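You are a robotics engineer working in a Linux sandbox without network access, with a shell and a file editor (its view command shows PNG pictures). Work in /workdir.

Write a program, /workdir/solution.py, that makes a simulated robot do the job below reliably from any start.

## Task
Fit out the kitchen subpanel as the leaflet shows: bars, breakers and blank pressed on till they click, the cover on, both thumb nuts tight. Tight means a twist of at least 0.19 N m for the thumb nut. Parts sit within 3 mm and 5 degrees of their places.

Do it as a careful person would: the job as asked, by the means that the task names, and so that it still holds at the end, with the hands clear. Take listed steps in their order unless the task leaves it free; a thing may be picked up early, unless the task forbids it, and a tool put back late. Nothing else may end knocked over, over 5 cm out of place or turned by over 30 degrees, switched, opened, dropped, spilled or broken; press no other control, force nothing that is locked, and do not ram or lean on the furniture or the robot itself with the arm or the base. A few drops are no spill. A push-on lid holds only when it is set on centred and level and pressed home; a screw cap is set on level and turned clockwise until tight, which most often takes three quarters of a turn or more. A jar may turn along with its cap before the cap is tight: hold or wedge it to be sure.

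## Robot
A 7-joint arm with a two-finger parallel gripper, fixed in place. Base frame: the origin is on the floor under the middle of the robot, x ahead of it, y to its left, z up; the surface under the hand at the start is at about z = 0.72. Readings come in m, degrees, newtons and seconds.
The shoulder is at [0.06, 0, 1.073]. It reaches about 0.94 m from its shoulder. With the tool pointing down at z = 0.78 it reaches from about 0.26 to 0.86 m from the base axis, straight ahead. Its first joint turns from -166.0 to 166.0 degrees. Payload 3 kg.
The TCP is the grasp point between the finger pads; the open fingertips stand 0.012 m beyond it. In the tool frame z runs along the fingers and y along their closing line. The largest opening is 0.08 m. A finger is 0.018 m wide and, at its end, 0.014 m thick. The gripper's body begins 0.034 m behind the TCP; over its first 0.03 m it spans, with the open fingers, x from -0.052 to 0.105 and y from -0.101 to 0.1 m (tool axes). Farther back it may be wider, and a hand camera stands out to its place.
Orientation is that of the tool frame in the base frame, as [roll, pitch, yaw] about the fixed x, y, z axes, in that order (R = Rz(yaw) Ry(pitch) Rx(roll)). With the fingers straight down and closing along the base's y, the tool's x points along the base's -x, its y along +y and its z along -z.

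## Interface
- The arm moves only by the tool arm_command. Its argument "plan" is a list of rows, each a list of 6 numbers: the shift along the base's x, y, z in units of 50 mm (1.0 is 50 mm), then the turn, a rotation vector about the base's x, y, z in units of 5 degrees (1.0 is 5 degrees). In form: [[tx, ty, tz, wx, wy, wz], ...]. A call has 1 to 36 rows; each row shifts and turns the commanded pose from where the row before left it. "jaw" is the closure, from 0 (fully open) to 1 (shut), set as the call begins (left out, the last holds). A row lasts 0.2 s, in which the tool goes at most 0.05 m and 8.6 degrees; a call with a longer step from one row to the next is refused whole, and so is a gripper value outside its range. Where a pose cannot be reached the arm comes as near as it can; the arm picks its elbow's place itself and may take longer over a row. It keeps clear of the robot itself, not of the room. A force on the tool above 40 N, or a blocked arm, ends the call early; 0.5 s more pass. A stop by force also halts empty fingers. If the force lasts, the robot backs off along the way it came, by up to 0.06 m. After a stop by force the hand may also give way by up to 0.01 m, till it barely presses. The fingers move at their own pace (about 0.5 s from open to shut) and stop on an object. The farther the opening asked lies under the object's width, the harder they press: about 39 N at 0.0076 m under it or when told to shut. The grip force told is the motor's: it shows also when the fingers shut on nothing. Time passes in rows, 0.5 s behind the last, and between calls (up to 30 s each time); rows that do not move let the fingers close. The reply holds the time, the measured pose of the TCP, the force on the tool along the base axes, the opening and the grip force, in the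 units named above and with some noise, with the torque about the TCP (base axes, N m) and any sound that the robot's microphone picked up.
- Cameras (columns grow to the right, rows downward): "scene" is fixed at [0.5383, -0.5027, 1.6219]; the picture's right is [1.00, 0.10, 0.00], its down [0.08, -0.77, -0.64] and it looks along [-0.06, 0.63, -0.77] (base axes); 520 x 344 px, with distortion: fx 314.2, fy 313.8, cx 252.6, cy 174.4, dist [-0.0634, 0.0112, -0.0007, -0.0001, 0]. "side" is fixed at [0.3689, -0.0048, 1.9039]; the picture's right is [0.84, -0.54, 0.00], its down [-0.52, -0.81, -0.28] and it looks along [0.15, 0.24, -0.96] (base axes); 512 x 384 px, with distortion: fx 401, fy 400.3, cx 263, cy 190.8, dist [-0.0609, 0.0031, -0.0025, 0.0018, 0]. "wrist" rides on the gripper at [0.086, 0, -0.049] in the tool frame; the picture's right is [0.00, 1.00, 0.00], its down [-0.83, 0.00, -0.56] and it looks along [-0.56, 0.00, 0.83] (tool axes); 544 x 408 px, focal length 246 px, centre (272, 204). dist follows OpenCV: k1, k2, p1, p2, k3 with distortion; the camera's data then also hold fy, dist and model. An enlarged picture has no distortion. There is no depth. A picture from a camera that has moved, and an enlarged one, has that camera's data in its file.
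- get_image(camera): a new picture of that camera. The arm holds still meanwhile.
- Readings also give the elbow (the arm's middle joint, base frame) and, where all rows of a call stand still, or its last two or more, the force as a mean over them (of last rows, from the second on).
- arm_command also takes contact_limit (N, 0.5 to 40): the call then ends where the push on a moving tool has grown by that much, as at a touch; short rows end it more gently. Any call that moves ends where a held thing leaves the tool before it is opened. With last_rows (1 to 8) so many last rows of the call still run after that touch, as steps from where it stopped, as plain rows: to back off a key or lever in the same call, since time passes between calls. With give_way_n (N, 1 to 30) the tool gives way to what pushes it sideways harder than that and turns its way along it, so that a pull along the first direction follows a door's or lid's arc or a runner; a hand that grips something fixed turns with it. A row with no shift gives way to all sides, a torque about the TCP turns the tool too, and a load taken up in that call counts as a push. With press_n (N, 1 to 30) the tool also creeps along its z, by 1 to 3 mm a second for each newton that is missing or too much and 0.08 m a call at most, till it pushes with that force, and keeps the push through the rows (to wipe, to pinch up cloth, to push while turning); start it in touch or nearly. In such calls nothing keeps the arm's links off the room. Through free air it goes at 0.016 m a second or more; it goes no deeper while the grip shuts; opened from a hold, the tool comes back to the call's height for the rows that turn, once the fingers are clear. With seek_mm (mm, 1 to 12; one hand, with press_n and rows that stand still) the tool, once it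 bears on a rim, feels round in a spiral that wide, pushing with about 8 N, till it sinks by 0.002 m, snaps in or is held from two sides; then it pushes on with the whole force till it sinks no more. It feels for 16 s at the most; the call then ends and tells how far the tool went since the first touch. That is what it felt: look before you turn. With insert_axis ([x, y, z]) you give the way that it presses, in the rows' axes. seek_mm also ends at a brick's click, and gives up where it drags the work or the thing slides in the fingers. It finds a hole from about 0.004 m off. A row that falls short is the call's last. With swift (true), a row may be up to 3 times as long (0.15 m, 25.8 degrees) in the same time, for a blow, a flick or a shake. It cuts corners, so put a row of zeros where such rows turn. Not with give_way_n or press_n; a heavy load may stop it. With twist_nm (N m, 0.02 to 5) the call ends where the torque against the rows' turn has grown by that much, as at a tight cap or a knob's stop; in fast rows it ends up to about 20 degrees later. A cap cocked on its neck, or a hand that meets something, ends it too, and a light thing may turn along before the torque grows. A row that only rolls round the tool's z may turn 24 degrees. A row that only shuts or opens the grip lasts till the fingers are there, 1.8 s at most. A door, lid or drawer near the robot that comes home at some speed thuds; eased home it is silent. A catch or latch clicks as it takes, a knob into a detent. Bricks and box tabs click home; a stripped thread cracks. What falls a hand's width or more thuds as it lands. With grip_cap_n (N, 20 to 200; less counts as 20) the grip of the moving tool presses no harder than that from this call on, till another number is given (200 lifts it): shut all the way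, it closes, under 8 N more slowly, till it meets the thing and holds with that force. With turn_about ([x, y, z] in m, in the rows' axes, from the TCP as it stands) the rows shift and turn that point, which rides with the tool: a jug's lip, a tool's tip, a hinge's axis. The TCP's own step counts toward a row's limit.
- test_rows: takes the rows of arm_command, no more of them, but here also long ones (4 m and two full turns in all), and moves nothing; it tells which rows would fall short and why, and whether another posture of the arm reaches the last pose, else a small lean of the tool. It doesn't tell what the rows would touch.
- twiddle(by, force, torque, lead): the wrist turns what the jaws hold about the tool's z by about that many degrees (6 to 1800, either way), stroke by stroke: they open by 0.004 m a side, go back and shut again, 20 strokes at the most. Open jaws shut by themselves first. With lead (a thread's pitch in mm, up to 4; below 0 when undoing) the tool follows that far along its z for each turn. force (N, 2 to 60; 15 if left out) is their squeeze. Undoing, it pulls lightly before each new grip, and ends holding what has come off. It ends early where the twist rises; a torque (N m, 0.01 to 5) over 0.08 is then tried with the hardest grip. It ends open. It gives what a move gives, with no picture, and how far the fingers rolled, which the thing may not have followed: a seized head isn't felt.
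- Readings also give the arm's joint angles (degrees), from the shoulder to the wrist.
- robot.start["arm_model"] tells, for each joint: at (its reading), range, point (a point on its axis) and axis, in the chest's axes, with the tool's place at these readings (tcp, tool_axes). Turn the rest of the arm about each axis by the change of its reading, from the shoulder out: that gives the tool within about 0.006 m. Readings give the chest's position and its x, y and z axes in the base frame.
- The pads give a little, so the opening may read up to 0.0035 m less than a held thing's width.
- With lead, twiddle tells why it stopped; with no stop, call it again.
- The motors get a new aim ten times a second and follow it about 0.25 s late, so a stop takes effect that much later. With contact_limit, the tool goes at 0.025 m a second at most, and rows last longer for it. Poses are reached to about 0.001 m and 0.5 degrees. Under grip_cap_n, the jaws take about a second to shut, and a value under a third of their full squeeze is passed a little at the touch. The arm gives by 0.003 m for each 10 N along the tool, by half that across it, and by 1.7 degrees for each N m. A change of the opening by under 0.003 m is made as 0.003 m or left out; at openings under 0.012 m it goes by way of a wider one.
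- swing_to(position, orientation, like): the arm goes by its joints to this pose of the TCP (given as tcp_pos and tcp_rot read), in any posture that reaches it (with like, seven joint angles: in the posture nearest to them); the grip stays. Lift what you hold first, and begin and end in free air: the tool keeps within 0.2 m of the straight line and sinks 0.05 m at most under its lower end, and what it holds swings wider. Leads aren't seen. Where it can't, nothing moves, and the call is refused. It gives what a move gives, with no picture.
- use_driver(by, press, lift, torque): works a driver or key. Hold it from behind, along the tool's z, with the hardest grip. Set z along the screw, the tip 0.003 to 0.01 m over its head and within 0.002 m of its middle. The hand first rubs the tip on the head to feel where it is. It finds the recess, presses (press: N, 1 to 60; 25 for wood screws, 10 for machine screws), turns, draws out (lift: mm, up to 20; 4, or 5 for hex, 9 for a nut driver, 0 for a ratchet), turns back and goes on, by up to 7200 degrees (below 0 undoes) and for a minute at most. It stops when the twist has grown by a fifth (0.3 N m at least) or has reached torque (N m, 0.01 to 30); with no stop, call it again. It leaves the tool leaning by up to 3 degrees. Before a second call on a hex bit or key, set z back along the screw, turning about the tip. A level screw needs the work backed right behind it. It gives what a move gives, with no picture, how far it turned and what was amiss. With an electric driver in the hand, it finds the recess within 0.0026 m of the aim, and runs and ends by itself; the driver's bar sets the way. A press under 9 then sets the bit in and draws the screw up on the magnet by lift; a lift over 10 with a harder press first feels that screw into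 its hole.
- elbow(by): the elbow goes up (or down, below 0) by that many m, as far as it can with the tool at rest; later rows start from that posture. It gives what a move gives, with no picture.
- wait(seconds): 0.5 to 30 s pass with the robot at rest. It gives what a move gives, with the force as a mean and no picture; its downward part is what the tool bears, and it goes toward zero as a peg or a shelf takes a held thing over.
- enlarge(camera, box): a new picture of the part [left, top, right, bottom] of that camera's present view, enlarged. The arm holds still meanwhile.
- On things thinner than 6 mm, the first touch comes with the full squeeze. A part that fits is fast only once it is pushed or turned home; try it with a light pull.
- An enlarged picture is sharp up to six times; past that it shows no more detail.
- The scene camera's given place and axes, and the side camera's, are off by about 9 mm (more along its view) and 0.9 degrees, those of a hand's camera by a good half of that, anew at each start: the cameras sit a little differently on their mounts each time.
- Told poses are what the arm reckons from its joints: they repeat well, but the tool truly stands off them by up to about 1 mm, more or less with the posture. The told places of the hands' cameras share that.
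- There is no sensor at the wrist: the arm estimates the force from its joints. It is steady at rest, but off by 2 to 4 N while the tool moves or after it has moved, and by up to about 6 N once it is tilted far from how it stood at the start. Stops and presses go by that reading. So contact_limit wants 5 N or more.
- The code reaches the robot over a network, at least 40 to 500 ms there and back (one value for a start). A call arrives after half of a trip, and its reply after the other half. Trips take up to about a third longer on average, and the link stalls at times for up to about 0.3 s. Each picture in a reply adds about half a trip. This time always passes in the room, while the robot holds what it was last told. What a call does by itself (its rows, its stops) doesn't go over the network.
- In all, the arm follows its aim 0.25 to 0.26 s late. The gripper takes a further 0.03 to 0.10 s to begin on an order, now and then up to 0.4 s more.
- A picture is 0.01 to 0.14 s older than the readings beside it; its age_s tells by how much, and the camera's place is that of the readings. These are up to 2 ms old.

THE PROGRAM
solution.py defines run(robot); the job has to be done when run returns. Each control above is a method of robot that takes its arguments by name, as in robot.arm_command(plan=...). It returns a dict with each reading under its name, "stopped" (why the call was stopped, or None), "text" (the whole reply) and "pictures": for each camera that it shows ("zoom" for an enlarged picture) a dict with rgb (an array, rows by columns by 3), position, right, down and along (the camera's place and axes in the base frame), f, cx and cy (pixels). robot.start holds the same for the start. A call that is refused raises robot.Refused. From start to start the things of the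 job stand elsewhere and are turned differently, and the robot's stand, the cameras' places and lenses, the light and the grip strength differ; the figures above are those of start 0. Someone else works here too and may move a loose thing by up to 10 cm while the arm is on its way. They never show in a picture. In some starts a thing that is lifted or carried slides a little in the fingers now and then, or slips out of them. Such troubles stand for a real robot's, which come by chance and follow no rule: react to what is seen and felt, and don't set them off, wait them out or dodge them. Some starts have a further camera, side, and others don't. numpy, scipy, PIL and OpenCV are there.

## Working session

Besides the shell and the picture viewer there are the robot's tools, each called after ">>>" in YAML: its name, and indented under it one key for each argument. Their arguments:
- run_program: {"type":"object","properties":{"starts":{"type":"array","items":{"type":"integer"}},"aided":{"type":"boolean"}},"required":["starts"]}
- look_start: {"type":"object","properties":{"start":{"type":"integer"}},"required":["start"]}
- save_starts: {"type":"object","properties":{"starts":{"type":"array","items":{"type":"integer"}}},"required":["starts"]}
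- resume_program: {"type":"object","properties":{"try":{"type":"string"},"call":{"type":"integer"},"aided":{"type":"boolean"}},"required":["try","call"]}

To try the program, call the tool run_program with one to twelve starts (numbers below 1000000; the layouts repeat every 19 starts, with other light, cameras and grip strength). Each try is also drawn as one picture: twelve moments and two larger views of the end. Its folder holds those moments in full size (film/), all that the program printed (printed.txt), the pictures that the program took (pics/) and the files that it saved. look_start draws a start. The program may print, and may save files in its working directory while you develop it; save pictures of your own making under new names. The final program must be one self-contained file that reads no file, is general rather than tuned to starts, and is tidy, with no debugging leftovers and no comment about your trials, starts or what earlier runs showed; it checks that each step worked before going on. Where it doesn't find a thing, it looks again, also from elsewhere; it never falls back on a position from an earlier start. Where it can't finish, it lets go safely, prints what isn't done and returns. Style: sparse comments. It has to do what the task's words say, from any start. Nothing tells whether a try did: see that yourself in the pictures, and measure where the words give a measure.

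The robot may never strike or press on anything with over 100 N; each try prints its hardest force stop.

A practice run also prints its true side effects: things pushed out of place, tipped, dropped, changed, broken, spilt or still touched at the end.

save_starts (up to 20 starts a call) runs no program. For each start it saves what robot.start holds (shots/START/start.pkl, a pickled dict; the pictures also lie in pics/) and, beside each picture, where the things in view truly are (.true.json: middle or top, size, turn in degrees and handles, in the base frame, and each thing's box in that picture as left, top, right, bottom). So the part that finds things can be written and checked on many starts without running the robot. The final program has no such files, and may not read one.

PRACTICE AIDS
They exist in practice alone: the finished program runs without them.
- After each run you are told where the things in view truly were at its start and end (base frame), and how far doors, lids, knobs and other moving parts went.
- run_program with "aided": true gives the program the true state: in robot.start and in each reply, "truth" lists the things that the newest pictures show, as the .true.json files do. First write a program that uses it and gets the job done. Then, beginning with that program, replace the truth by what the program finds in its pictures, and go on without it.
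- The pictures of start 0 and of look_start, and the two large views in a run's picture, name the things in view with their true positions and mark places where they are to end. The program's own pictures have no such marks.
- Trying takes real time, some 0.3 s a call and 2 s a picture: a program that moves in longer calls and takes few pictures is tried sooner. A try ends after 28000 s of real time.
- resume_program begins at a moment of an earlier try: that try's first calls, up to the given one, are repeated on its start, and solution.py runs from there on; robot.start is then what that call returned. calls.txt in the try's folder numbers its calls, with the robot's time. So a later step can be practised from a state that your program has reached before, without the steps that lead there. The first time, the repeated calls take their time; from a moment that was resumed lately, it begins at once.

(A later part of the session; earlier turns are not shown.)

```bash
cd /workdir && cat src/j_job.py src/z_run.py src/d_stray.py
```

```text
# ---------------------------------------------------------------- the job

def slot(number):
    return shift((number - 5) * PITCH * MM, 0, (BED + 1.5) * MM)


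STEPS = [(GROUND_BAR, shift(0, -PINS * MM, (FLOOR + 0.5) * MM)), (NEUTRAL_BAR, shift(0, PINS * MM, (FLOOR + 0.5) * MM)),
         (DOUBLE, slot(1.5)), (RED_BREAKER, slot(3)), (BLUE_BREAKER, slot(4)),
         (YELLOW_BREAKER, slot(6)), (YELLOW_BREAKER, slot(7)), (RED_BREAKER, slot(8)), (BLUE_BREAKER, slot(9)),
         (COVER, shift(z=LEDGE * MM)),
         (NUT, shift(-STUD * MM, 0, (LEDGE + SHEET) * MM)), (NUT, shift(STUD * MM, 0, (LEDGE + SHEET) * MM)),
         (BLANK, shift(z=(LEDGE + SHEET - 4) * MM))]
CROWN = Shape(STUDS + [Solid(apply(seat, solid.corners) / MM) for kind, seat in STEPS if kind in BREAKERS
                       for solid in kind.shape.solids[1:]], [circle(x, 0, 79.8, 2.1) for x in (-STUD, STUD)], step=1.2)
THREAD, HIGH_GRIP, LOW_GRIP, NUT_GAP = 6.3 * MM, 24.7 * MM, 17.5 * MM, 32 * MM
TIGHT = 0.19


class Fitter(Handler):
    """Fits the parts into the panel."""

    current = None

    def get_bearings(self):
        far = self.find_panel()
        self.take_stock(far + self.survey(*WIDE_SURVEY), 0.55)
        if self.lacking():
            self.take_stock(self.survey(*CLOSE_SURVEY), 0.52)

    def plan(self, kind, seats):
        """The next move for a part of this kind. It is looked at closely before anything roundabout is done for it."""
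        self.search(kind)
        loose = [t for t in self.things if t.astray or t in self.loose(kind)]
        loose.sort(key=lambda t: (not t.astray, t is not self.current, t.rest > 0))
        for way in (self.next_move, self.awkward_move, self.way_to_clear):
            for thing in loose:
                move = way(thing, seats)
                if move:
                    return move
            for thing in loose:
                if not thing.confirmed:
                    self.inspect(thing)
                    return self.plan(kind, seats)
        for thing in loose:
            thing.confirmed = False
        raise Trouble(f'the {kind.name} cannot be got at')

    def fetch(self, kind, seats):
        """Takes a part upright, regripping it as needed. Gives the seat that it can be brought to."""
        seen = None
        for _ in range(30):
            thing, grip, spot = self.plan(kind, seats)
            self.current = thing
            if thing.astray:
                thing.confirmed = False
                self.take(thing, grip)
                self.set_down(spot)
            elif thing is not seen:
                seen = thing if self.inspect(thing) else None
            elif spot is not None:
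                self.take(thing, grip)
                self.set_down(spot)
                seen = None
            elif thing.rest:
                self.roll(thing, grip)
                seen = None
            else:
                self.take(thing, grip)
                return inv(self.panel) @ self.at_seat(kind, [grip], seats)[grip]
        raise Trouble(f'the {kind.name} would not stand up')

    def sight(self, seat):
        """The tool pose that brings the held part to its seat, from one picture of both."""
        kind = self.held.kind
        inside = kind in BARS + BREAKERS
        view = self.look_at_hand(apply(self.panel @ seat, (box(70, 60, 1) if inside else box(40, 30, 1)).corners))
        others = [(t.kind.bulk, t.pose) for t in self.things if t.fitted and (inside or t.kind not in BREAKERS)]
        others.append((kind.shape, self.arm.tool @ self.in_hand))
        panel, agreement = fit([view], PANEL.shape if inside else CROWN, self.panel, slack(2, 0.2, 0.01, 0.2), (2, 1.2, 0.8, 0.6), others)
        self.local = panel if agreement > (0.5 if inside else 0.65) else self.panel
        self.panel_agreement = agreement
        sag = inv(self.arm.tool) @ self.arm.aim if kind is COVER else UPRIGHT
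        return self.local @ seat @ inv(self.in_hand) @ sag

    def lower_to(self, seat, high, low, aside=0.0):
        """Brings the held part down beside its neighbours and then onto its seat."""
        arm, beside = self.arm, shift(aside) @ seat
        self.travel(raised(self.panel @ beside @ inv(self.in_hand), high))
        goal = self.sight(beside)
        if arm.follow([raised(goal, high), raised(goal, low)], contact_limit=8):
            raise Trouble(f'the {self.held.kind.name} met something over its place')
        goal = self.sight(seat)
        arm.follow([raised(goal, low)], rest=1)
        arm.follow([raised(goal, -4 * MM)], stride=0.0015, contact_limit=6)
        self.check_hold()

    def height_over(self, seat):
        return (self.arm.tool @ self.in_hand)[2, 3] - (self.panel @ seat)[2, 3]

    def press_till_click(self, snaps):
        arm = self.arm
        for force in (12, 20, 26, 30):
            if arm.snaps == snaps:
                arm.press(force)
        arm.follow([arm.tool])
        return arm.snaps > snaps

    def leave(self, seat):
        thing = self.held
        self.let_go(self.width + (4.5 if thing.kind in BARS else 8) * MM, 0.08)
        thing.pose, thing.fitted = self.panel @ seat, True

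    def snap_in(self, seat):
        arm, kind, snaps = self.arm, self.held.kind, self.arm.snaps
        self.lower_to(seat, *((0.04, 0.017) if kind is BLANK else (0.078, 0.013)), 2.5 * MM * (kind in BREAKERS))
        if arm.snaps == snaps and self.height_over(seat) > 4 * MM:
            arm.press(12, seek_mm=4)
        if not self.press_till_click(snaps):
            raise Trouble(f'the {kind.name} did not click')
        self.leave(seat)

    def lay_on(self, seat):
        """Lowers the cover over the breakers and the studs."""
        for feel in (False, True, True):
            self.lower_to(seat, 0.05, 0.022)
            if feel and self.height_over(seat) > 2.5 * MM:
                self.arm.press(10, seek_mm=4)
            self.look_at_hand()
            corners = apply(inv(self.panel @ seat) @ self.arm.tool @ self.in_hand, rectangle(STUD * MM, 0.05, 0))
            if corners[:, 2].max() < 4.5 * MM:
                return self.leave(seat)
            self.arm.follow([raised(self.arm.tool, 0.003), raised(self.arm.tool, 0.035)], stride=0.008)
        raise Trouble('the cover does not go on')

    def over_stud(self, seat):
        """The tool's pose at the foot of a stud, with the fingers beside the breakers and room to turn."""
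        hands = [self.panel @ shift(*seat[:3, 3]) @ spin(EZ, yaw) @ DOWN for yaw in (0, 180)]
        postures, reached = self.linkage.solve([raised(T, 0.03) @ spin(EZ, a) for T in hands for a in (-45, 45)])
        costs = self.linkage.strain(postures) + 100 * ~reached + abs(postures[:, 6] - self.linkage.easy[6].mean()) / 10
        return hands[costs.reshape(2, 2).sum(1).argmin()]

    def start_nut(self, seat):
        """Sets the nut on the tip of its stud and gives it a first turn."""
        arm, thing = self.arm, self.held
        yaw = heading((inv(self.panel) @ self.over_stud(seat))[:3, 1]) + 15 - heading(self.in_hand[1])
        start = shift(*seat[:3, 3] + THREAD * EZ) @ spin(EZ, yaw)
        self.lower_to(start, 0.035, 0.02)
        for feel in (True, True, False):
            self.look_at_hand()
            if self.height_over(start) < (1.8 if feel else 2.3) * MM:
                break
            if not feel:
                raise Trouble('the nut does not find its stud')
            arm.press(8, seek_mm=4)
            arm.follow([arm.tool])
        arm.follow([raised(arm.aim, -1.5 * MM) @ spin(EZ, 30)])
        self.held, thing.pose, thing.fitted = None, self.panel @ seat, True

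    def screw_down(self, seat):
        arm, hand = self.arm, self.local @ inv(self.panel) @ self.over_stud(seat)
        if np.linalg.norm((arm.tool - hand)[:3, 3]) > 0.04:
            arm.jaws(NUT_GAP)
            self.travel(raised(hand, 0.07))
        try:
            self.run_down(hand)
            self.tighten(hand)
        finally:
            arm.follow([raised(arm.aim, 0.02), raised(hand, 0.09)], gap=NUT_GAP, stride=0.02)

    def nut_height(self, hand):
        """How far the nut on this stud still stands over the cover."""
        arm, foot = self.arm, hand @ DOWN
        arm.follow([raised(hand, HIGH_GRIP)], gap=NUT_GAP, roll=20)
        view = self.view(apply(foot, box(22, 22, (-4, 26)).corners))
        T, agreement = max((fit_part([view], NUT, raised(foot, z * MM), slack(1, 5, 0.3, 10), (3, 2, 1, 0.6))
                            for z in (0, 3, 6)), key=lambda f: f[1])
        if agreement < 0.6:
            self.forget(self.occupant(inv(self.panel) @ foot))
            raise Trouble('the nut is not on its stud')
        return T[2, 3] - foot[2, 3]

    def run_down(self, hand):
        """Spins the nut down by quarter turns, with the fingertips above the breakers."""
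        arm, high, before = self.arm, raised(hand, HIGH_GRIP), np.inf
        for _ in range(6):
            height = self.nut_height(hand)
            if height < (0.6 if before - height > 0.3 * MM else 1.3) * MM:
                return
            for _ in range(int(min(4 * height / MM + 1, 14))):
                arm.follow([high @ spin(EZ, -45)], gap=NUT_GAP, roll=20)
                if arm.follow([high @ spin(EZ, 45)], gap=SHUT, roll=12) or arm.gap < 0.02:
                    break
            before = height
        raise Trouble('the nut does not run down')

    def stroke(self, hand, gap):
        """A short turn with the fingers deep beside the nut. Gives the twists and the openings along it."""
        arm, low, readings = self.arm, raised(hand, LOW_GRIP), []
        arm.follow([low @ spin(EZ, -20)], gap=NUT_GAP, stride=0.005)
        arm.jaws(gap)
        for yaw in range(-16, 21, 4):
            arm.follow([low @ spin(EZ, yaw)])
            readings.append((arm.reply['wrist_torque'][2], arm.gap))
        return np.transpose(readings)

    def tighten(self, hand):
        """The nut is tight when the wrist feels it and the pads ride over its corners."""
        idle, signs = self.stroke(hand, NUT_GAP)[0].mean(), 0
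        for _ in range(16):
            twists, gaps = self.stroke(hand, SHUT)
            felt, rise = np.sort(twists)[-3:].mean() - idle, (gaps - np.minimum.accumulate(gaps)).max()
            signs += felt > TIGHT + (0.06 if rise > 0.5 * MM else 0.25)
            if signs == 2:
                return
        raise Trouble('the nut does not get tight')

    def occupant(self, seat):
        place = (self.panel @ seat)[:3, 3]
        return next((t for t in self.things if t.fitted and np.linalg.norm(t.pose[:3, 3] - place) < 3 * MM
                     and t.kind is not COVER), None)

    def clear_sides(self, seat):
        """Moves off the small parts that could not be got at with the cover on."""
        self.search(COVER)
        for thing in [t for t in self.loose(NUT) + self.loose(BLANK) if not t.astray]:
            covered = Obstacles(self.bodies(thing) + [(COVER.bulk, self.panel @ seat), (STAND, UPRIGHT)], self.panel)
            grips = grips_at(thing.kind, thing.rest)
            if thing in self.things and not self.usable(thing.pose, grips, covered, 1, 5 * MM) and self.inspect(thing):
                wishes = dict(rest=thing.rest, then=[grip for grip in grips if grip.final or thing.rest])
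                move = (self.way_to_move(thing, grips, **wishes)
                        or self.way_to_move(thing, awkward_grips_at(thing.kind, thing.rest), **wishes))
                if move:
                    self.take(*move[:2])
                    self.set_down(move[2])

    def press_home(self):
        """Presses on again what has been heard to pop off."""
        arm, covered = self.arm, any(t.kind is COVER and t.fitted for t in self.things)
        kinds = BREAKERS + (BLANK,) + (() if covered else BARS)
        for thing in sorted(self.things, key=lambda t: np.linalg.norm(t.centre - arm.tool[:3, 3])):
            if arm.pops and thing.fitted and thing.kind in kinds:
                grips = [grip for grip in grips_at(thing.kind, 0) if grip.final]
                for grip in list(self.at_seat(thing.kind, grips, [thing.pose]))[-1:]:
                    goal = raised(thing.pose @ grip.pose, 5 * MM * (thing.kind in BREAKERS))
                    arm.jaws(grip.width + 8 * MM)
                    self.travel(raised(goal, LIFT))
                    self.descend(goal)
                    arm.jaws(SHUT)
                    arm.pops -= self.press_till_click(arm.snaps)
                    self.let_go(grip.width + 8 * MM)
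        arm.pops = 0

    def install(self, kind, seat):
        if kind is COVER:
            self.clear_sides(seat)
        if not (kind is NUT and self.occupant(seat)):
            put = {COVER: self.lay_on, NUT: self.start_nut}.get(kind, self.snap_in)
            put(self.fetch(kind, self.ways_in(kind, seat)))
        if kind is NUT:
            self.screw_down(seat)

    def ways_in(self, kind, seat):
        return [self.panel @ seat @ spin(EZ, yaw) for yaw in range(0, 360, 180 if kind in BARS else max(kind.period, 90))]

    def recover(self):
        """Gets the hand free and empty after a trouble."""
        arm, thing = self.arm, self.held
        if thing and arm.gap < self.width - 3 * MM:
            thing.pose, self.held = arm.tool @ self.in_hand, None
            self.forget(thing)
            self.dropped.add(thing.kind)
        low = self.ground + (0.17 if self.held else 0.12) - arm.tool[2, 3]
        if low > 0:
            arm.follow([raised(arm.aim, low)], stride=0.02)
        if self.held:
            spot = self.free_spot(thing, self.grip, self.lay)
            if spot is None:
                raise Trouble(f'there is no room to set the {thing.kind.name} down')
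            self.set_down(spot)

    def persist(self, action, *args):
        """Does something, clearing up and trying again after each trouble."""
        for attempt in range(12):
            try:
                if attempt:
                    self.recover()
                return action(*args)
            except Trouble as trouble:
                last = trouble
                print(f'Trying again: {trouble}.')
        raise last

    def carry_out(self, kind, seat):
        self.persist(self.install, kind, seat)
        self.persist(self.press_home)

    def stand_back(self):
        """Sets down what is still held and takes the hand clear."""
        arm = self.arm
        with contextlib.suppress(Trouble):
            self.persist(self.recover)
        with contextlib.suppress(Trouble):
            self.travel(self.linkage.forward(self.overhead(arm.q))[0][0])


def run(robot):
    fitter, done = Fitter(robot), 0
    try:
        fitter.get_bearings()
        for kind, seat in STEPS:
            fitter.carry_out(kind, seat)
            done += 1
    except Trouble as trouble:
        print(f'Giving up: {trouble}. Not fitted: {", ".join(kind.name for kind, _ in STEPS[done:])}.')
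    else:
        print('The subpanel is fitted out.')
    if fitter.panel is not None:
        fitter.stand_back()


# ---------------------------------------------------------------- finding parts that have fallen anyhow

CUBE = np.array(list(itertools.product((0, -1, 1), repeat=3)))


def tone_places(views, kind, others, ground):
    """Points in space at which the views agree on the kind's tone and no known thing accounts for it, best first."""
    alike = [(shape.toned(kind.tone), T) for shape, T in others if shape.toned(kind.tone)]
    heights, rays = ground + np.arange(0.002, 0.13, 0.002), []
    for view in views:
        eye = view.pose[:3, 3]
        for _, _, place in sorted(anchors(view, kind, alike, ground), key=lambda anchor: -anchor[0])[:10]:
            rays.append(eye + np.outer((heights - eye[2]) / (place[2] - eye[2]), place - eye))
    if not rays:
        return []
    points = np.vstack(rays)
    total, count = np.zeros((2, len(points)))
    for view in views:
        index = np.flatnonzero(view.inside(view.project(points), 3))
        index = index[~view.blocked(points[index], others)]
        index = index[~view.blocked(view.on_plane(view.project(points[index]), ground), alike)]
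        total[index] += look_up(view, points[index, None] + CUBE * kind.blur / 2, kind.tone)[0].mean(1)
        count[index] += 1
    scores, places = (total / (count + 1)).reshape(len(rays), -1), []
    for i in np.argsort(-scores.max(1)):
        if scores[i].max() > 0.2:
            place = np.average(rays[i], 0, scores[i] ** 8)
            if all(np.linalg.norm(place - p) > max(0.025, kind.shape.radius / 2) for p in places):
                places.append(place)
    return places


def tones_fit(views, kind, T, others, offsets=np.zeros((1, 3))):
    """Like likeness, on any background: the kind's tone should end where the part's patch of it does."""
    patch = kind.shape.toned(kind.tone)
    corners, spill = apply(T, patch.solids[1].corners if kind is COVER else patch.corners), []
    for view in views:
        ray = unit(corners.mean(0) - view.pose[:3, 3])
        across = unit(np.cross(ray, view.pose[:3, 0]))
        out = circle(0, 0, 0, 1, 16) @ np.array([across, np.cross(ray, across), ray])
        outer = corners[(corners @ out.T).argmax(0)]
        ring = np.vstack([outer, (outer + np.roll(outer, 1, 0)) / 2]) + np.vstack([out, out]) * 2 * MM
        value, inside = look_up(view, ring + offsets[:, None], kind.tone)
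        spill.append((value * inside).mean(1))
    return likeness(views, kind, T, others, offsets) - 0.6 * np.mean(spill, 0)


def attitudes(kind):
    step = 8 if kind is COVER else 22.5
    for tilt in np.arange(0, 25 if kind is COVER else 181, step):
        rolls = np.linspace(0, 360, 4 * max(1, round(90 * np.sin(np.radians(tilt)) / step)), endpoint=False)
        rolls = rolls[rolls < (180 if kind in BARS + (BLANK,) else 360)] if 0 < tilt < 180 and kind is not NUT else [0]
        for roll, yaw in itertools.product(rolls, np.arange(0, 360, step)):
            yield spin(EZ, yaw) @ spin(EY, tilt) @ spin(EZ, roll)


def lookalikes(kind, T):
    """Other poses in which the patch of the kind's tone would look much the same."""
    if kind in BARS:
        return [T @ shift(x=d * MM) for d in (-22, -11, 11, 22)]
    if kind is COVER:
        return [T @ shift(y=0.176) @ spin(EZ, 180)]
    patch = kind.shape.toned(kind.tone)
    middle = shift(*patch.solids[0].corners.mean(0) if kind is NUT else patch.centre)
    turns = [spin(EZ, yaw) @ spin(EX, a) for yaw in range(0, min(kind.period, 360), 90 if kind is DOUBLE else 180) for a in (0, 180)]
    return [T @ middle @ turn @ inv(middle) for turn in turns[1:]]


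class Stray:
    """Works out the pose of a part that may lie in any attitude, on anything, from close views."""

    def __init__(self, views, kind, others, ground):
        self.views, self.kind, self.others, self.ground = views, kind, others, ground
        self.points = np.vstack([apply(T, shape.cloud) for shape, T in others])

    def sunk(self, T):
        """How deep the part would be in the bench or in something else."""
        kind = self.kind
        return max(0.0, self.ground - kind.lowest(T), -kind.bulk.distance(apply(inv(T), self.points), 0.0))

    def nudged(self, T, angle):
        middle, angle = shift(*apply(T, hub(self.kind))), angle * (0.3 if self.kind is COVER else 1)
        return [middle @ spin(axis, a) @ inv(middle) @ T for axis in (EX, EY, EZ) for a in (angle, -angle)]

    def climb(self, T):
        """Turns and shifts the part by ever smaller steps while the tones fit better."""
        for size in (12, 12, 8, 8, 5, 3):
            turned, offsets = [T] + self.nudged(T, size), CUBE * size * MM / 2
            scores = np.array([tones_fit(self.views, self.kind, U, self.others, offsets) for U in turned])
            scores -= [10 * (self.ground - self.kind.lowest(U) - offsets[:, 2]).clip(0) for U in turned]
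            i, k = np.unravel_index(scores.argmax(), scores.shape)
            T = shift(*offsets[k]) @ turned[i]
        return T

    def rate(self, T, loose=slack(6, 6, 10, 10)):
        """Fits the edges; gives how well the part then fits, and its pose."""
        views, kind = self.views, self.kind
        T, agreement = fit_part(views, kind, T, loose, (6, 4, 2.5, 1.5, 1, 0.6), self.others)
        score = 0.4 * tones_fit(views, kind, T, self.others)[0] + 0.6 * agreement - 25 * max(0.0, self.sunk(T) - 2.5 * MM)
        return score + (0.1 * (toggle_shows(views, kind, T) - 1) if kind in BREAKERS else 0), T

    def best(self, place):
        kind, trials, chosen, offsets = self.kind, [], [], CUBE * 6 * MM
        for R in attitudes(kind):
            T = shift(*place) @ R @ shift(*-hub(kind))
            if self.sunk(T) < 0.018:
                scores = tones_fit(self.views, kind, T, self.others, offsets)
                T = shift(*offsets[scores.argmax()]) @ T
                level = max(R[2, :3] @ rest[2, :3] for rest in kind.rests + kind.odd_rests) > 0.98
                trials.append((scores.max() + 0.1 * level - 10 * self.sunk(T), T))
        twins = [spin(EZ, yaw) for yaw in range(0, 360, 180 if kind in BARS else kind.period)]
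        for score, T in sorted(trials, key=lambda trial: -trial[0])[:200]:
            if score > 0.2 and len(chosen) < 10 and all(apart(T @ twin, U)[1] > 35 for U in chosen for twin in twins):
                chosen.append(T)
        found = sorted((self.rate(self.climb(T)) for T in chosen), key=lambda f: -f[0])
        found += [self.rate(U) for _, T in found[:3] for U in lookalikes(kind, T)]
        for angle in (20, 12, 20, 8):
            score, T = max(found, key=lambda f: f[0], default=(0, None))
            if 0.1 < score < 0.8:
                guesses = self.nudged(T, angle) + [T @ spin(EZ, 180)] + [shift(*d * angle * MM / 3) @ T for d in CUBE[[1, 2, 3, 6, 9, 18]]]
                found += [self.rate(U) for U in guesses]
        return max(found, key=lambda f: f[0], default=(0, None))


def nearest_rest(kind, T, ground):
    """The pose nearest to T in which a part lies on the bench in one of its usual ways."""
    ways = [(U, rest) for U in (T, T @ spin(EZ, 180))[:1 + (kind in BARS)] for rest in kind.rests]
    T, rest = max(ways, key=lambda way: way[0][2, :3] @ way[1][2, :3])
    turn = T[:3, :3] @ rest[:3, :3].T
    yaw = heading([turn[0, 0] + turn[1, 1], turn[1, 0] - turn[0, 1]])
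    return shift(*apply(T, kind.shape.centre)[:2], ground) @ spin(EZ, yaw) @ centred(kind, rest)
```

```bash
cd /workdir; cut -c1-170 runs/030_start13/trace.txt | head -90
```

```text
  survey 10 views n53
stock ['lea [-125.  443.] rest0', 'cov [377.  46.] rest0', 'dou [-271.  174.] rest2', 'red [-378. -127.] rest2', 'red [-158.  158.] rest1', 'blu [-452.    0.] rest2', 'bl
checkpoint 0 53
  inspect True thu [ -15. -165.] rest0 n57
  take tilt 0 w 26.0 gap 25.8 grip 34.2 F 0.1 n66
DROP thumb nut bench 0.08 75.92351805394408 -11.843122678948376 n66
no drop pose
  forget thu [ -15. -163.] rest0 n70
  examine True thu [ -16. -165.] rest0 z 8 up [ 0.04 -0.    1.  ] astray True cpu 11 n82
  inspect True thu [ -16. -165.] rest0 n82
  way_back rank 0 cost 11 w 26 n82
  take tilt 2 w 25.8 gap 26.2 grip 34.1 F 1.6 n90
  set_down: TROUBLE the arm did not arrive (stopped in row 4: the held thing left the tool; the commanded pose is now the measured one) n91
  forget thu [  -6. -141.] rest0 n91
  examine True thu [ -56. -137.] rest0 z 8 up [ 0.02 -0.   -1.  ] astray True cpu 15 n100
  inspect True thu [ -56. -137.] rest0 n100
  way_back NONE n100
  inspect True thu [-202.  -57.] rest0 n104
  way_back NONE n104
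  take tilt 0 w 26.0 gap 25.3 grip 33.8 F -0.8 n112
checkpoint d112 112
DROP thumb nut bench 0.08 62.3881569781309 12.227189548927804 n112
  forget thu [160. 250.] rest0 n119
  examine True thu [ 81. 243.] rest0 z 13 up [1.   0.   0.01] astray True cpu 4 n130
  inspect True thu [ 81. 243.] rest0 n130
  way_back rank 0 cost 31 w 26 n130
  take tilt 19 w 25.8 gap 24.4 grip 33.7 F -0.7 n138
  set_down: TROUBLE the spot is not free n145
  set_down: TROUBLE the spot is not free n153
  route via 2 n154
  set_down: TROUBLE the spot is not free n162
  route via 2 n163
  set_down tilt 43 ag 1.00 inhand [-1.  -0.2  2.2  0.1 -2.6  0.4] n172
  examine True thu [143. 221.] rest0 z 8 up [0. 0. 1.] astray False cpu 4 n179
  inspect True thu [143. 221.] rest0 n179
  way_back NONE n179
  inspect True thu [143. 221.] rest0 n182
  way_back NONE n182
  take tilt 0 w 26.0 gap 24.4 grip 33.8 F -1.4 n189
checkpoint d189 189
DROP thumb nut bench 0.08 63.33668646011916 -0.2025643305738143 n189
  forget thu [160. 250.] rest0 n196
  examine True thu [154. 261.] rest0 z 8 up [0. 0. 1.] astray False cpu 4 n205
  inspect True thu [154. 261.] rest0 n205
  way_back NONE n205
  inspect True thu [156. 261.] rest0 n208
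  way_back NONE n208
  take: TROUBLE the hand met something n216
  way_back NONE n217
  inspect True thu [154. 261.] rest0 n220
  way_back NONE n220
  take tilt 0 w 26.0 gap 26.0 grip 33.6 F 0.0 n229
checkpoint d229 229
  set_down tilt 1 ag 1.00 inhand [ 0.4 -0.1 -0.1 -0.1 -0.4 -0. ] n238
  way_back NONE n238
  inspect True bla [-548.   15.] rest0 n244
  way_back NONE n244
  take tilt 0 w 33.4 gap 33.4 grip 34.0 F -0.5 n251
DROP blank bench 0.08 81.6965975296075 15.633041709025719 n251
  forget bla [-260.   40.] rest0 n257
  examine False bla [-235. -243.] rest0 z 11 up [-0. -0.  1.] astray True cpu 15 n267
  forget bla [-235. -243.] rest0 n267
  inspect False bla [-235. -243.] rest0 n267
  examine False bla [-326. -212.] rest0 z 109 up [0. 0. 1.] astray True cpu 9 n278
  survey 10 views n298
  examine True bla [-289.   37.] rest0 z 10 up [ 0.93  0.01 -0.36] astray True cpu 6 n306
  inspect True bla [-289.   37.] rest0 n306
  way_back rank 2 cost 142 w 55 n306
  take tilt 19 w 55.2 gap 55.7 grip 34.2 F 0.4 n313
  set_down tilt 16 ag 0.83 inhand [-0.1 -0.1  1.1  0.2  0.  -0.2] n322
  examine True bla [-551. -104.] rest0 z 9 up [-0.93  0.   -0.37] astray True cpu 6 n328
  inspect True bla [-551. -104.] rest0 n328
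  way_back rank 1 cost 80 w 55 n328
  take tilt 2 w 55.2 gap 55.9 grip 34.0 F -0.5 n335
  set_down tilt 4 ag 0.95 inhand [-0.2 -0.1  1.4 -0.2  0.   0.2] n343
  examine True bla [-575.  -55.] rest0 z 10 up [ 0.94  0.01 -0.34] astray True cpu 10 n349
  inspect True bla [-575.  -55.] rest0 n349
  way_back rank 2 cost 137 w 33 n349
  take: TROUBLE the hand met something n355
  examine True bla [-575.  -55.] rest0 z 10 up [ 0.94  0.01 -0.35] astray True cpu 9 n362
  inspect True bla [-575.  -55.] rest0 n362
  way_back rank 2 cost 140 w 33 n362
  take: TROUBLE the hand met something n368
  examine True bla [-575.  -55.] rest0 z 10 up [-0.93 -0.02 -0.37] astray True cpu 8 n375
  inspect True bla [-575.  -55.] rest0 n375
  way_back rank 1 cost 80 w 55 n375
  take tilt 2 w 55.2 gap 55.9 grip 33.3 F 0.5 n382
  set_down tilt 4 ag 0.85 inhand [-0.1  0.1  1.4  0.1 -0.   0. ] n389
  examine True bla [-574.  -56.] rest0 z 10 up [-0.94 -0.01 -0.35] astray True cpu 9 n395
  inspect True bla [-574.  -56.] rest0 n395
```

```bash
cd /workdir && cat rl.py; python3 rl.py 030_start13 140 146 q | cut -c1-260; echo; python3 rl.py 030_start13 213 216 q| cut -c1-260; echo; python3 rl.py 030_start13 352 355 q| cut -c1-260; echo; python3 rl.py 030_start16 64 67 q | cut -c1-260
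```

```text
import sys,numpy as np
np.set_printoptions(suppress=True,linewidth=200,precision=3)
def log(run): return {r[0]:r for r in (eval(l.replace('np.float64','')) for l in open(f'/workdir/runs/{run}/log.txt'))}
if __name__=='__main__':
    L=log(sys.argv[1])
    for n in range(int(sys.argv[2]),int(sys.argv[3])+1):
        if n in L:
            _,k,a,r,h=L[n]
            if r['t'] is None: print(n,k); continue
            print(n,k[:5],{x:y for x,y in a.items() if x not in('position','orientation','like')},'t',r['t'],r['tcp_pos'],r['tcp_rot'],np.round(r['joint angles']).astype(int).tolist() if len(sys.argv)>4 else '','F',r['wrist_force'],'Mz',r['wrist_torque'][2],'gap',r['finger_gap'],(r['stopped'] or '')[:70],h or '')
140 swing {} t 275.6 [0.7041, 0.3029, 0.902] [179.9, -40.0, -50.2] [44, 40, -14, 91, -40, 52, -70] F [-0.8, 2.3, -1.0] Mz 0.0 gap 0.0244  
141 arm_c {'plan': 4} t 276.9 [0.7328, 0.316, 0.7772] [-179.9, -40.0, -50.3] [41, 59, -13, 76, -40, 49, -67] F [-1.0, 1.7, 1.8] Mz -0.06 gap 0.0244  
142 enlarge
143 arm_c {'plan': 2} t 278.2 [0.733, 0.3154, 0.7702] [-179.7, -32.4, -50.4] [37, 58, -9, 77, -35, 46, -72] F [-0.1, 1.0, 0.0] Mz 0.06 gap 0.0244  
144 arm_c {'plan': 1, 'contact_limit': 7} t 279.9 [0.7331, 0.315, 0.7509] [-179.9, -32.5, -50.3] [36, 61, -9, 75, -36, 46, -72] F [-1.6, 1.0, 0.4] Mz 0.15 gap 0.0244 stopped in row 1: the force on the tool changed by as much as was aske 
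145 arm_c {'plan': 2} t 280.9 [0.733, 0.3147, 0.8064] [-179.8, -32.4, -50.4] [36, 54, -8, 79, -35, 48, -73] F [0.4, 1.3, 0.4] Mz -0.02 gap 0.0244  
146 arm_c {'plan': 5} t 282.5 [0.7325, 0.3154, 0.8901] [-179.8, -32.4, -50.4] [36, 45, -7, 82, -34, 54, -77] F [-1.9, 1.8, -1.0] Mz 0.05 gap 0.0244  

213 get_image
214 arm_c {'plan': 1} t 380.5 [0.768, 0.3389, 0.7893] [179.9, -0.1, 135.1] [26, 67, -1, 53, 1, 60, 70] F [-0.2, 0.5, 0.5] Mz 0.01 gap 0.0391  
215 arm_c {'plan': 2, 'contact_limit': 9} t 381.8 [0.768, 0.3391, 0.7806] [179.8, -0.1, 135.1] [26, 68, -1, 52, 1, 59, 70] F [-0.5, 0.1, 0.5] Mz -0.04 gap 0.0391 stopped in row 1: the force on the tool changed by as much as was aske 
216 arm_c {'plan': 1} t 382.7 [0.7668, 0.338, 0.7943] [-179.7, 0.2, 135.1] [26, 66, -1, 54, 1, 60, 70] F [0.2, 0.2, 0.3] Mz -0.06 gap 0.0391  

352 get_image
353 arm_c {'plan': 1} t 624.3 [0.0264, 0.6401, 0.7867] [-179.5, -19.8, -79.9] [95, 49, -1, 84, -2, 66, -5] F [-0.5, 1.6, -0.7] Mz 0.17 gap 0.043  
354 arm_c {'plan': 2, 'contact_limit': 9} t 626.7 [0.0255, 0.641, 0.7513] [-179.6, -19.9, -79.9] [94, 54, -1, 82, -2, 64, -5] F [-1.8, 0.6, 2.4] Mz 0.03 gap 0.043 stopped in row 2: the force on the tool changed by as much as was aske 
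355 arm_c {'plan': 2} t 627.7 [0.0264, 0.6395, 0.7916] [-179.5, -19.8, -79.9] [94, 49, 0, 85, -2, 66, -5] F [-1.1, 0.4, 1.0] Mz 0.02 gap 0.043  

64 arm_c {'plan': 4} t 131.4 [0.2072, 0.3175, 0.7964] [-180.0, 0.2, 45.2] [62, 9, 2, 164, -2, 8, -158] F [-0.6, 1.2, -0.7] Mz 0.03 gap 0.0256  
65 arm_c {'plan': 4} t 132.9 [0.2068, 0.3178, 0.9221] [-180.0, 0.2, 45.2] [64, -19, 1, 164, 0, 35, -160] F [-0.4, 1.3, -1.0] Mz 0.04 gap 0.0256  
66 swing {} t 135.4 [0.3788, 0.3144, 0.9156] [159.0, 9.8, -57.7] [35, 7, 6, 132, 13, 61, -92] F [0.1, 0.3, -1.1] Mz -0.02 gap 0.0252  
67 swing {} t 137.4 [0.4674, 0.2798, 0.9058] [147.1, -9.1, -105.4] [20, 21, 8, 115, 14, 75, -50] F [-0.6, -1.1, -1.2] Mz 0.07 gap 0.0 the held thing left the tool; the commanded pose is now the measured o ['heard: thud']
```

```bash
cd /workdir && cut -c1-120 runs/030_start15/trace.txt | grep -v "inspect True" | sed -n 3,75p; echo ======; cut -c1-120 runs/030_start14/trace.txt | grep -v "inspect True" | sed -n 3,60p
```

```text
checkpoint 0 53
  take tilt 9 w 26.0 gap 24.5 grip 35.5 F -0.1 n71
  set_down: TROUBLE the arm did not arrive (stopped in row 2: the held thing left the tool; the commanded pose is now th
  forget thu [-139. -146.] rest0 n72
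  examine True thu [-139. -146.] rest0 z 8 up [0. 0. 1.] astray False cpu 11 n80
  take tilt 5 w 26.0 gap 24.2 grip 35.9 F -2.1 n91
  set_down tilt 6 ag 1.00 inhand [ 3.1 -0.2  0.3  0.  -1.6  0. ] n100
  take: TROUBLE the thumb nut slipped out n110
  forget thu [ 577. -129.] rest0 n110
  examine True thu [ 576. -128.] rest0 z 8 up [0. 0. 1.] astray False cpu 4 n119
  take tilt 0 w 26.0 gap 24.2 grip 35.8 F -0.7 n129
DROP thumb nut bench 0.08 83.67702560428228 15.14514643983447 n129
  forget thu [340. 279.] rest0 n136
  examine True thu [362. 257.] rest0 z 8 up [ 0.02  0.   -1.  ] astray True cpu 4 n145
  way_back rank 1 cost 93 w 26 n145
  take tilt 41 w 25.8 gap 24.2 grip 36.1 F -0.4 n152
  set_down tilt 29 ag 0.93 inhand [ 2.  -0.2  0.1  0.3 -0.9  0.2] n161
  examine True thu [303. 243.] rest0 z 13 up [ 1.   -0.   -0.01] astray True cpu 4 n168
  way_back rank 0 cost 28 w 26 n168
  take tilt 40 w 25.8 gap 24.5 grip 36.0 F -2.3 n175
  set_down tilt 24 ag 0.98 inhand [ 0.1  0.   0.6  0.7 -1.  -0.9] n184
  examine True thu [303. 243.] rest0 z 8 up [0. 0. 1.] astray False cpu 4 n190
  take tilt 0 w 26.0 gap 24.5 grip 35.6 F -1.1 n201
checkpoint d201 201
DROP thumb nut bench 0.08 76.79577757848497 16.075034142596884 n201
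  forget thu [340. 280.] rest0 n208
  examine True thu [306. 206.] rest0 z 13 up [ 1.   -0.    0.01] astray True cpu 4 n217
  way_back rank 0 cost 25 w 26 n217
  take tilt 50 w 25.8 gap 24.2 grip 36.3 F -2.4 n224
  set_down tilt 27 ag 1.00 inhand [-1.7 -0.1  4.8  0.   1.9 -0. ] n233
  examine True thu [302. 243.] rest0 z 8 up [0. 0. 1.] astray False cpu 3 n239
  take tilt 0 w 26.0 gap 24.5 grip 35.9 F -0.5 n250
checkpoint d250 250
DROP thumb nut bench 0.08 77.51939884428447 12.988426602490634 n250
  forget thu [340. 279.] rest0 n257
  examine True thu [310. 230.] rest0 z 13 up [ 1. -0. -0.] astray True cpu 10 n268
  way_back rank 0 cost 27 w 26 n268
  take tilt 40 w 25.8 gap 24.2 grip 36.0 F 1.7 n275
  set_down tilt 29 ag 0.97 inhand [ 0.8 -0.3  1.  -0.3 -1.   0.4] n282
  examine True thu [302. 243.] rest0 z 8 up [0. 0. 1.] astray False cpu 4 n288
  take tilt 0 w 26.0 gap 24.5 grip 36.7 F 0.6 n299
checkpoint d299 299
  set_down tilt 0 ag 1.00 inhand [ 0.6 -0.2  0.8 -0.1 -0.2  0. ] n307
  take tilt 0 w 33.4 gap 33.4 grip 35.8 F -0.4 n318
DROP blank bench 0.08 80.9483052802501 -17.398415221326054 n318
  forget bla [490. 280.] rest0 n325
  examine True bla [442. 253.] rest0 z 11 up [0. 0. 1.] astray False cpu 7 n334
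  take: TROUBLE the blank was not gripped n345
  take tilt 0 w 33.4 gap 33.4 grip 36.5 F 0.2 n358
checkpoint d358 358
DROP blank bench 0.08 73.62796190518416 15.201844477758698 n358
  forget bla [490. 280.] rest0 n365
  examine True bla [430. 279.] rest0 z 11 up [0. 0. 1.] astray False cpu 6 n374
  take tilt 20 w 33.4 gap 33.1 grip 36.0 F -0.5 n384
  set_down tilt 20 ag 0.95 inhand [ 0.1 -0.2  1.4  0.1 -0.1  0. ] n391
  take tilt 0 w 33.4 gap 33.4 grip 36.4 F -1.9 n401
checkpoint d401 401
DROP blank bench 0.08 65.97743014323684 18.312937496210395 n401
  forget bla [490. 279.] rest0 n407
  examine True bla [484. 294.] rest0 z 9 up [-0.93  0.01 -0.37] astray True cpu 6 n416
  way_back rank 1 cost 92 w 6 n416
  take tilt 24 w 6.1 gap 5.3 grip 35.7 F -0.4 n423
  set_down tilt 10 ag 0.84 inhand [-0.  -0.2 -0.6  0.4 -0.  -0.3] n430
  examine True bla [519. 119.] rest0 z 10 up [-0.93  0.01 -0.36] astray True cpu 5 n436
  way_back rank 1 cost 80 w 55 n436
  take tilt 1 w 55.2 gap 55.9 grip 36.2 F -0.9 n443
  set_down tilt 4 ag 0.98 inhand [-0.2 -0.2  1.9  0.2  0.   0.1] n450
  examine True bla [524.  70.] rest0 z 10 up [-0.94  0.01 -0.35] astray True cpu 10 n456
  way_back rank 1 cost 77 w 33 n456
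  take: TROUBLE the hand met something n462
  examine True bla [525.  70.] rest0 z 10 up [-0.96 -0.   -0.29] astray True cpu 10 n469
  way_back rank 1 cost 80 w 55 n469
  take tilt 3 w 55.2 gap 55.9 grip 36.0 F 0.8 n476
======
checkpoint 0 53
  take tilt 0 w 26.0 gap 25.6 grip 40.0 F 0.6 n65
DROP thumb nut bench 0.08 74.04386712760852 -3.67278761577888 n65
  forget thu [491. 280.] rest0 n72
  examine True thu [499. 226.] rest0 z 8 up [0. 0. 1.] astray False cpu 3 n81
  take tilt 22 w 26.0 gap 25.8 grip 40.4 F 1.0 n91
  set_down tilt 22 ag 0.97 inhand [-0.6 -0.1  1.  -0.1 -0.2  0. ] n98
  take tilt 0 w 26.0 gap 24.3 grip 40.3 F 0.5 n108
checkpoint d108 108
DROP thumb nut bench 0.08 83.1308552164187 1.1395537905621609 n108
  forget thu [490. 280.] rest0 n115
  examine True thu [496. 248.] rest0 z 8 up [ 0.01 -0.   -1.  ] astray True cpu 4 n126
  way_back rank 1 cost 93 w 26 n126
  take tilt 40 w 25.8 gap 25.8 grip 39.5 F 2.0 n133
  set_down tilt 29 ag 0.99 inhand [ 1.1 -0.1 -0.4  0.5 -0.3  0.4] n141
  examine True thu [475. 164.] rest0 z 13 up [ 1. -0. -0.] astray True cpu 5 n148
  way_back rank 0 cost 28 w 26 n148
  take tilt 40 w 25.8 gap 24.3 grip 39.9 F 0.8 n155
  set_down tilt 24 ag 0.99 inhand [-0.6 -0.1  0.9  0.  -0.4 -0. ] n164
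  examine True thu [478. 167.] rest0 z 8 up [0. 0. 1.] astray False cpu 5 n170
  take tilt 0 w 26.0 gap 24.3 grip 40.1 F 0.9 n180
checkpoint d180 180
DROP thumb nut bench 0.08 60.3265571721486 9.684963306945583 n180
  forget thu [490. 280.] rest0 n184
  examine True thu [531. 353.] rest0 z 13 up [1. 0. 0.] astray True cpu 4 n193
  way_back NONE n193
  way_back NONE n197
  take tilt 38 w 26.0 gap 25.6 grip 40.1 F 0.1 n205
  set_down tilt 38 ag 1.00 inhand [ 1.4 -0.3 -0.1 -0.5 -0.2 -0.4] n213
  way_back NONE n213
  way_back NONE n216
  take tilt 0 w 26.0 gap 24.3 grip 40.1 F 1.4 n223
checkpoint d223 223
  set_down tilt 0 ag 1.00 inhand [ 0.6 -0.2  0.6 -0.  -0.1 -0. ] n231
  way_back NONE n231
  way_back NONE n234
  take tilt 0 w 33.4 gap 33.3 grip 40.2 F 0.6 n241
DROP blank bench 0.08 61.90996980526514 -15.513694918830252 n241
  forget bla [220. 250.] rest0 n249
  examine True bla [244. 225.] rest0 z 10 up [-0.94  0.01 -0.35] astray True cpu 5 n258
  way_back rank 1 cost 80 w 55 n258
  take tilt 1 w 55.2 gap 56.0 grip 40.1 F 2.1 n265
  set_down tilt 4 ag 0.83 inhand [-0.1 -0.1  1.4  0.2  0.   0.1] n274
  examine True bla [199. 221.] rest0 z 10 up [-0.93  0.02 -0.37] astray True cpu 9 n280
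  way_back rank 1 cost 80 w 55 n280
  take tilt 8 w 55.2 gap 56.0 grip 40.2 F 0.5 n287
  set_down tilt 6 ag 0.92 inhand [-0.   0.2 -0.2 -0.2  0.1  0.2] n294
  examine True bla [198. 220.] rest0 z 9 up [-0.93  0.01 -0.38] astray True cpu 8 n300
  way_back rank 1 cost 80 w 55 n300
  take tilt 8 w 55.2 gap 56.0 grip 40.2 F 2.6 n307
  set_down tilt 6 ag 0.93 inhand [ 0.1  0.2 -0.5 -0.1  0.1 -0.1] n314
  examine True bla [199. 221.] rest0 z 9 up [-0.93  0.01 -0.37] astray True cpu 9 n320
  way_back rank 1 cost 80 w 55 n320
  take tilt 8 w 55.2 gap 56.0 grip 39.9 F 1.1 n327
  set_down tilt 6 ag 0.92 inhand [ 0.1  0.1 -0.5 -0.   0.1 -0. ] n334
  examine True bla [199. 220.] rest0 z 10 up [-0.93  0.01 -0.37] astray True cpu 9 n340
  way_back rank 1 cost 80 w 55 n340
  take tilt 8 w 55.2 gap 56.0 grip 40.1 F -0.1 n347
```

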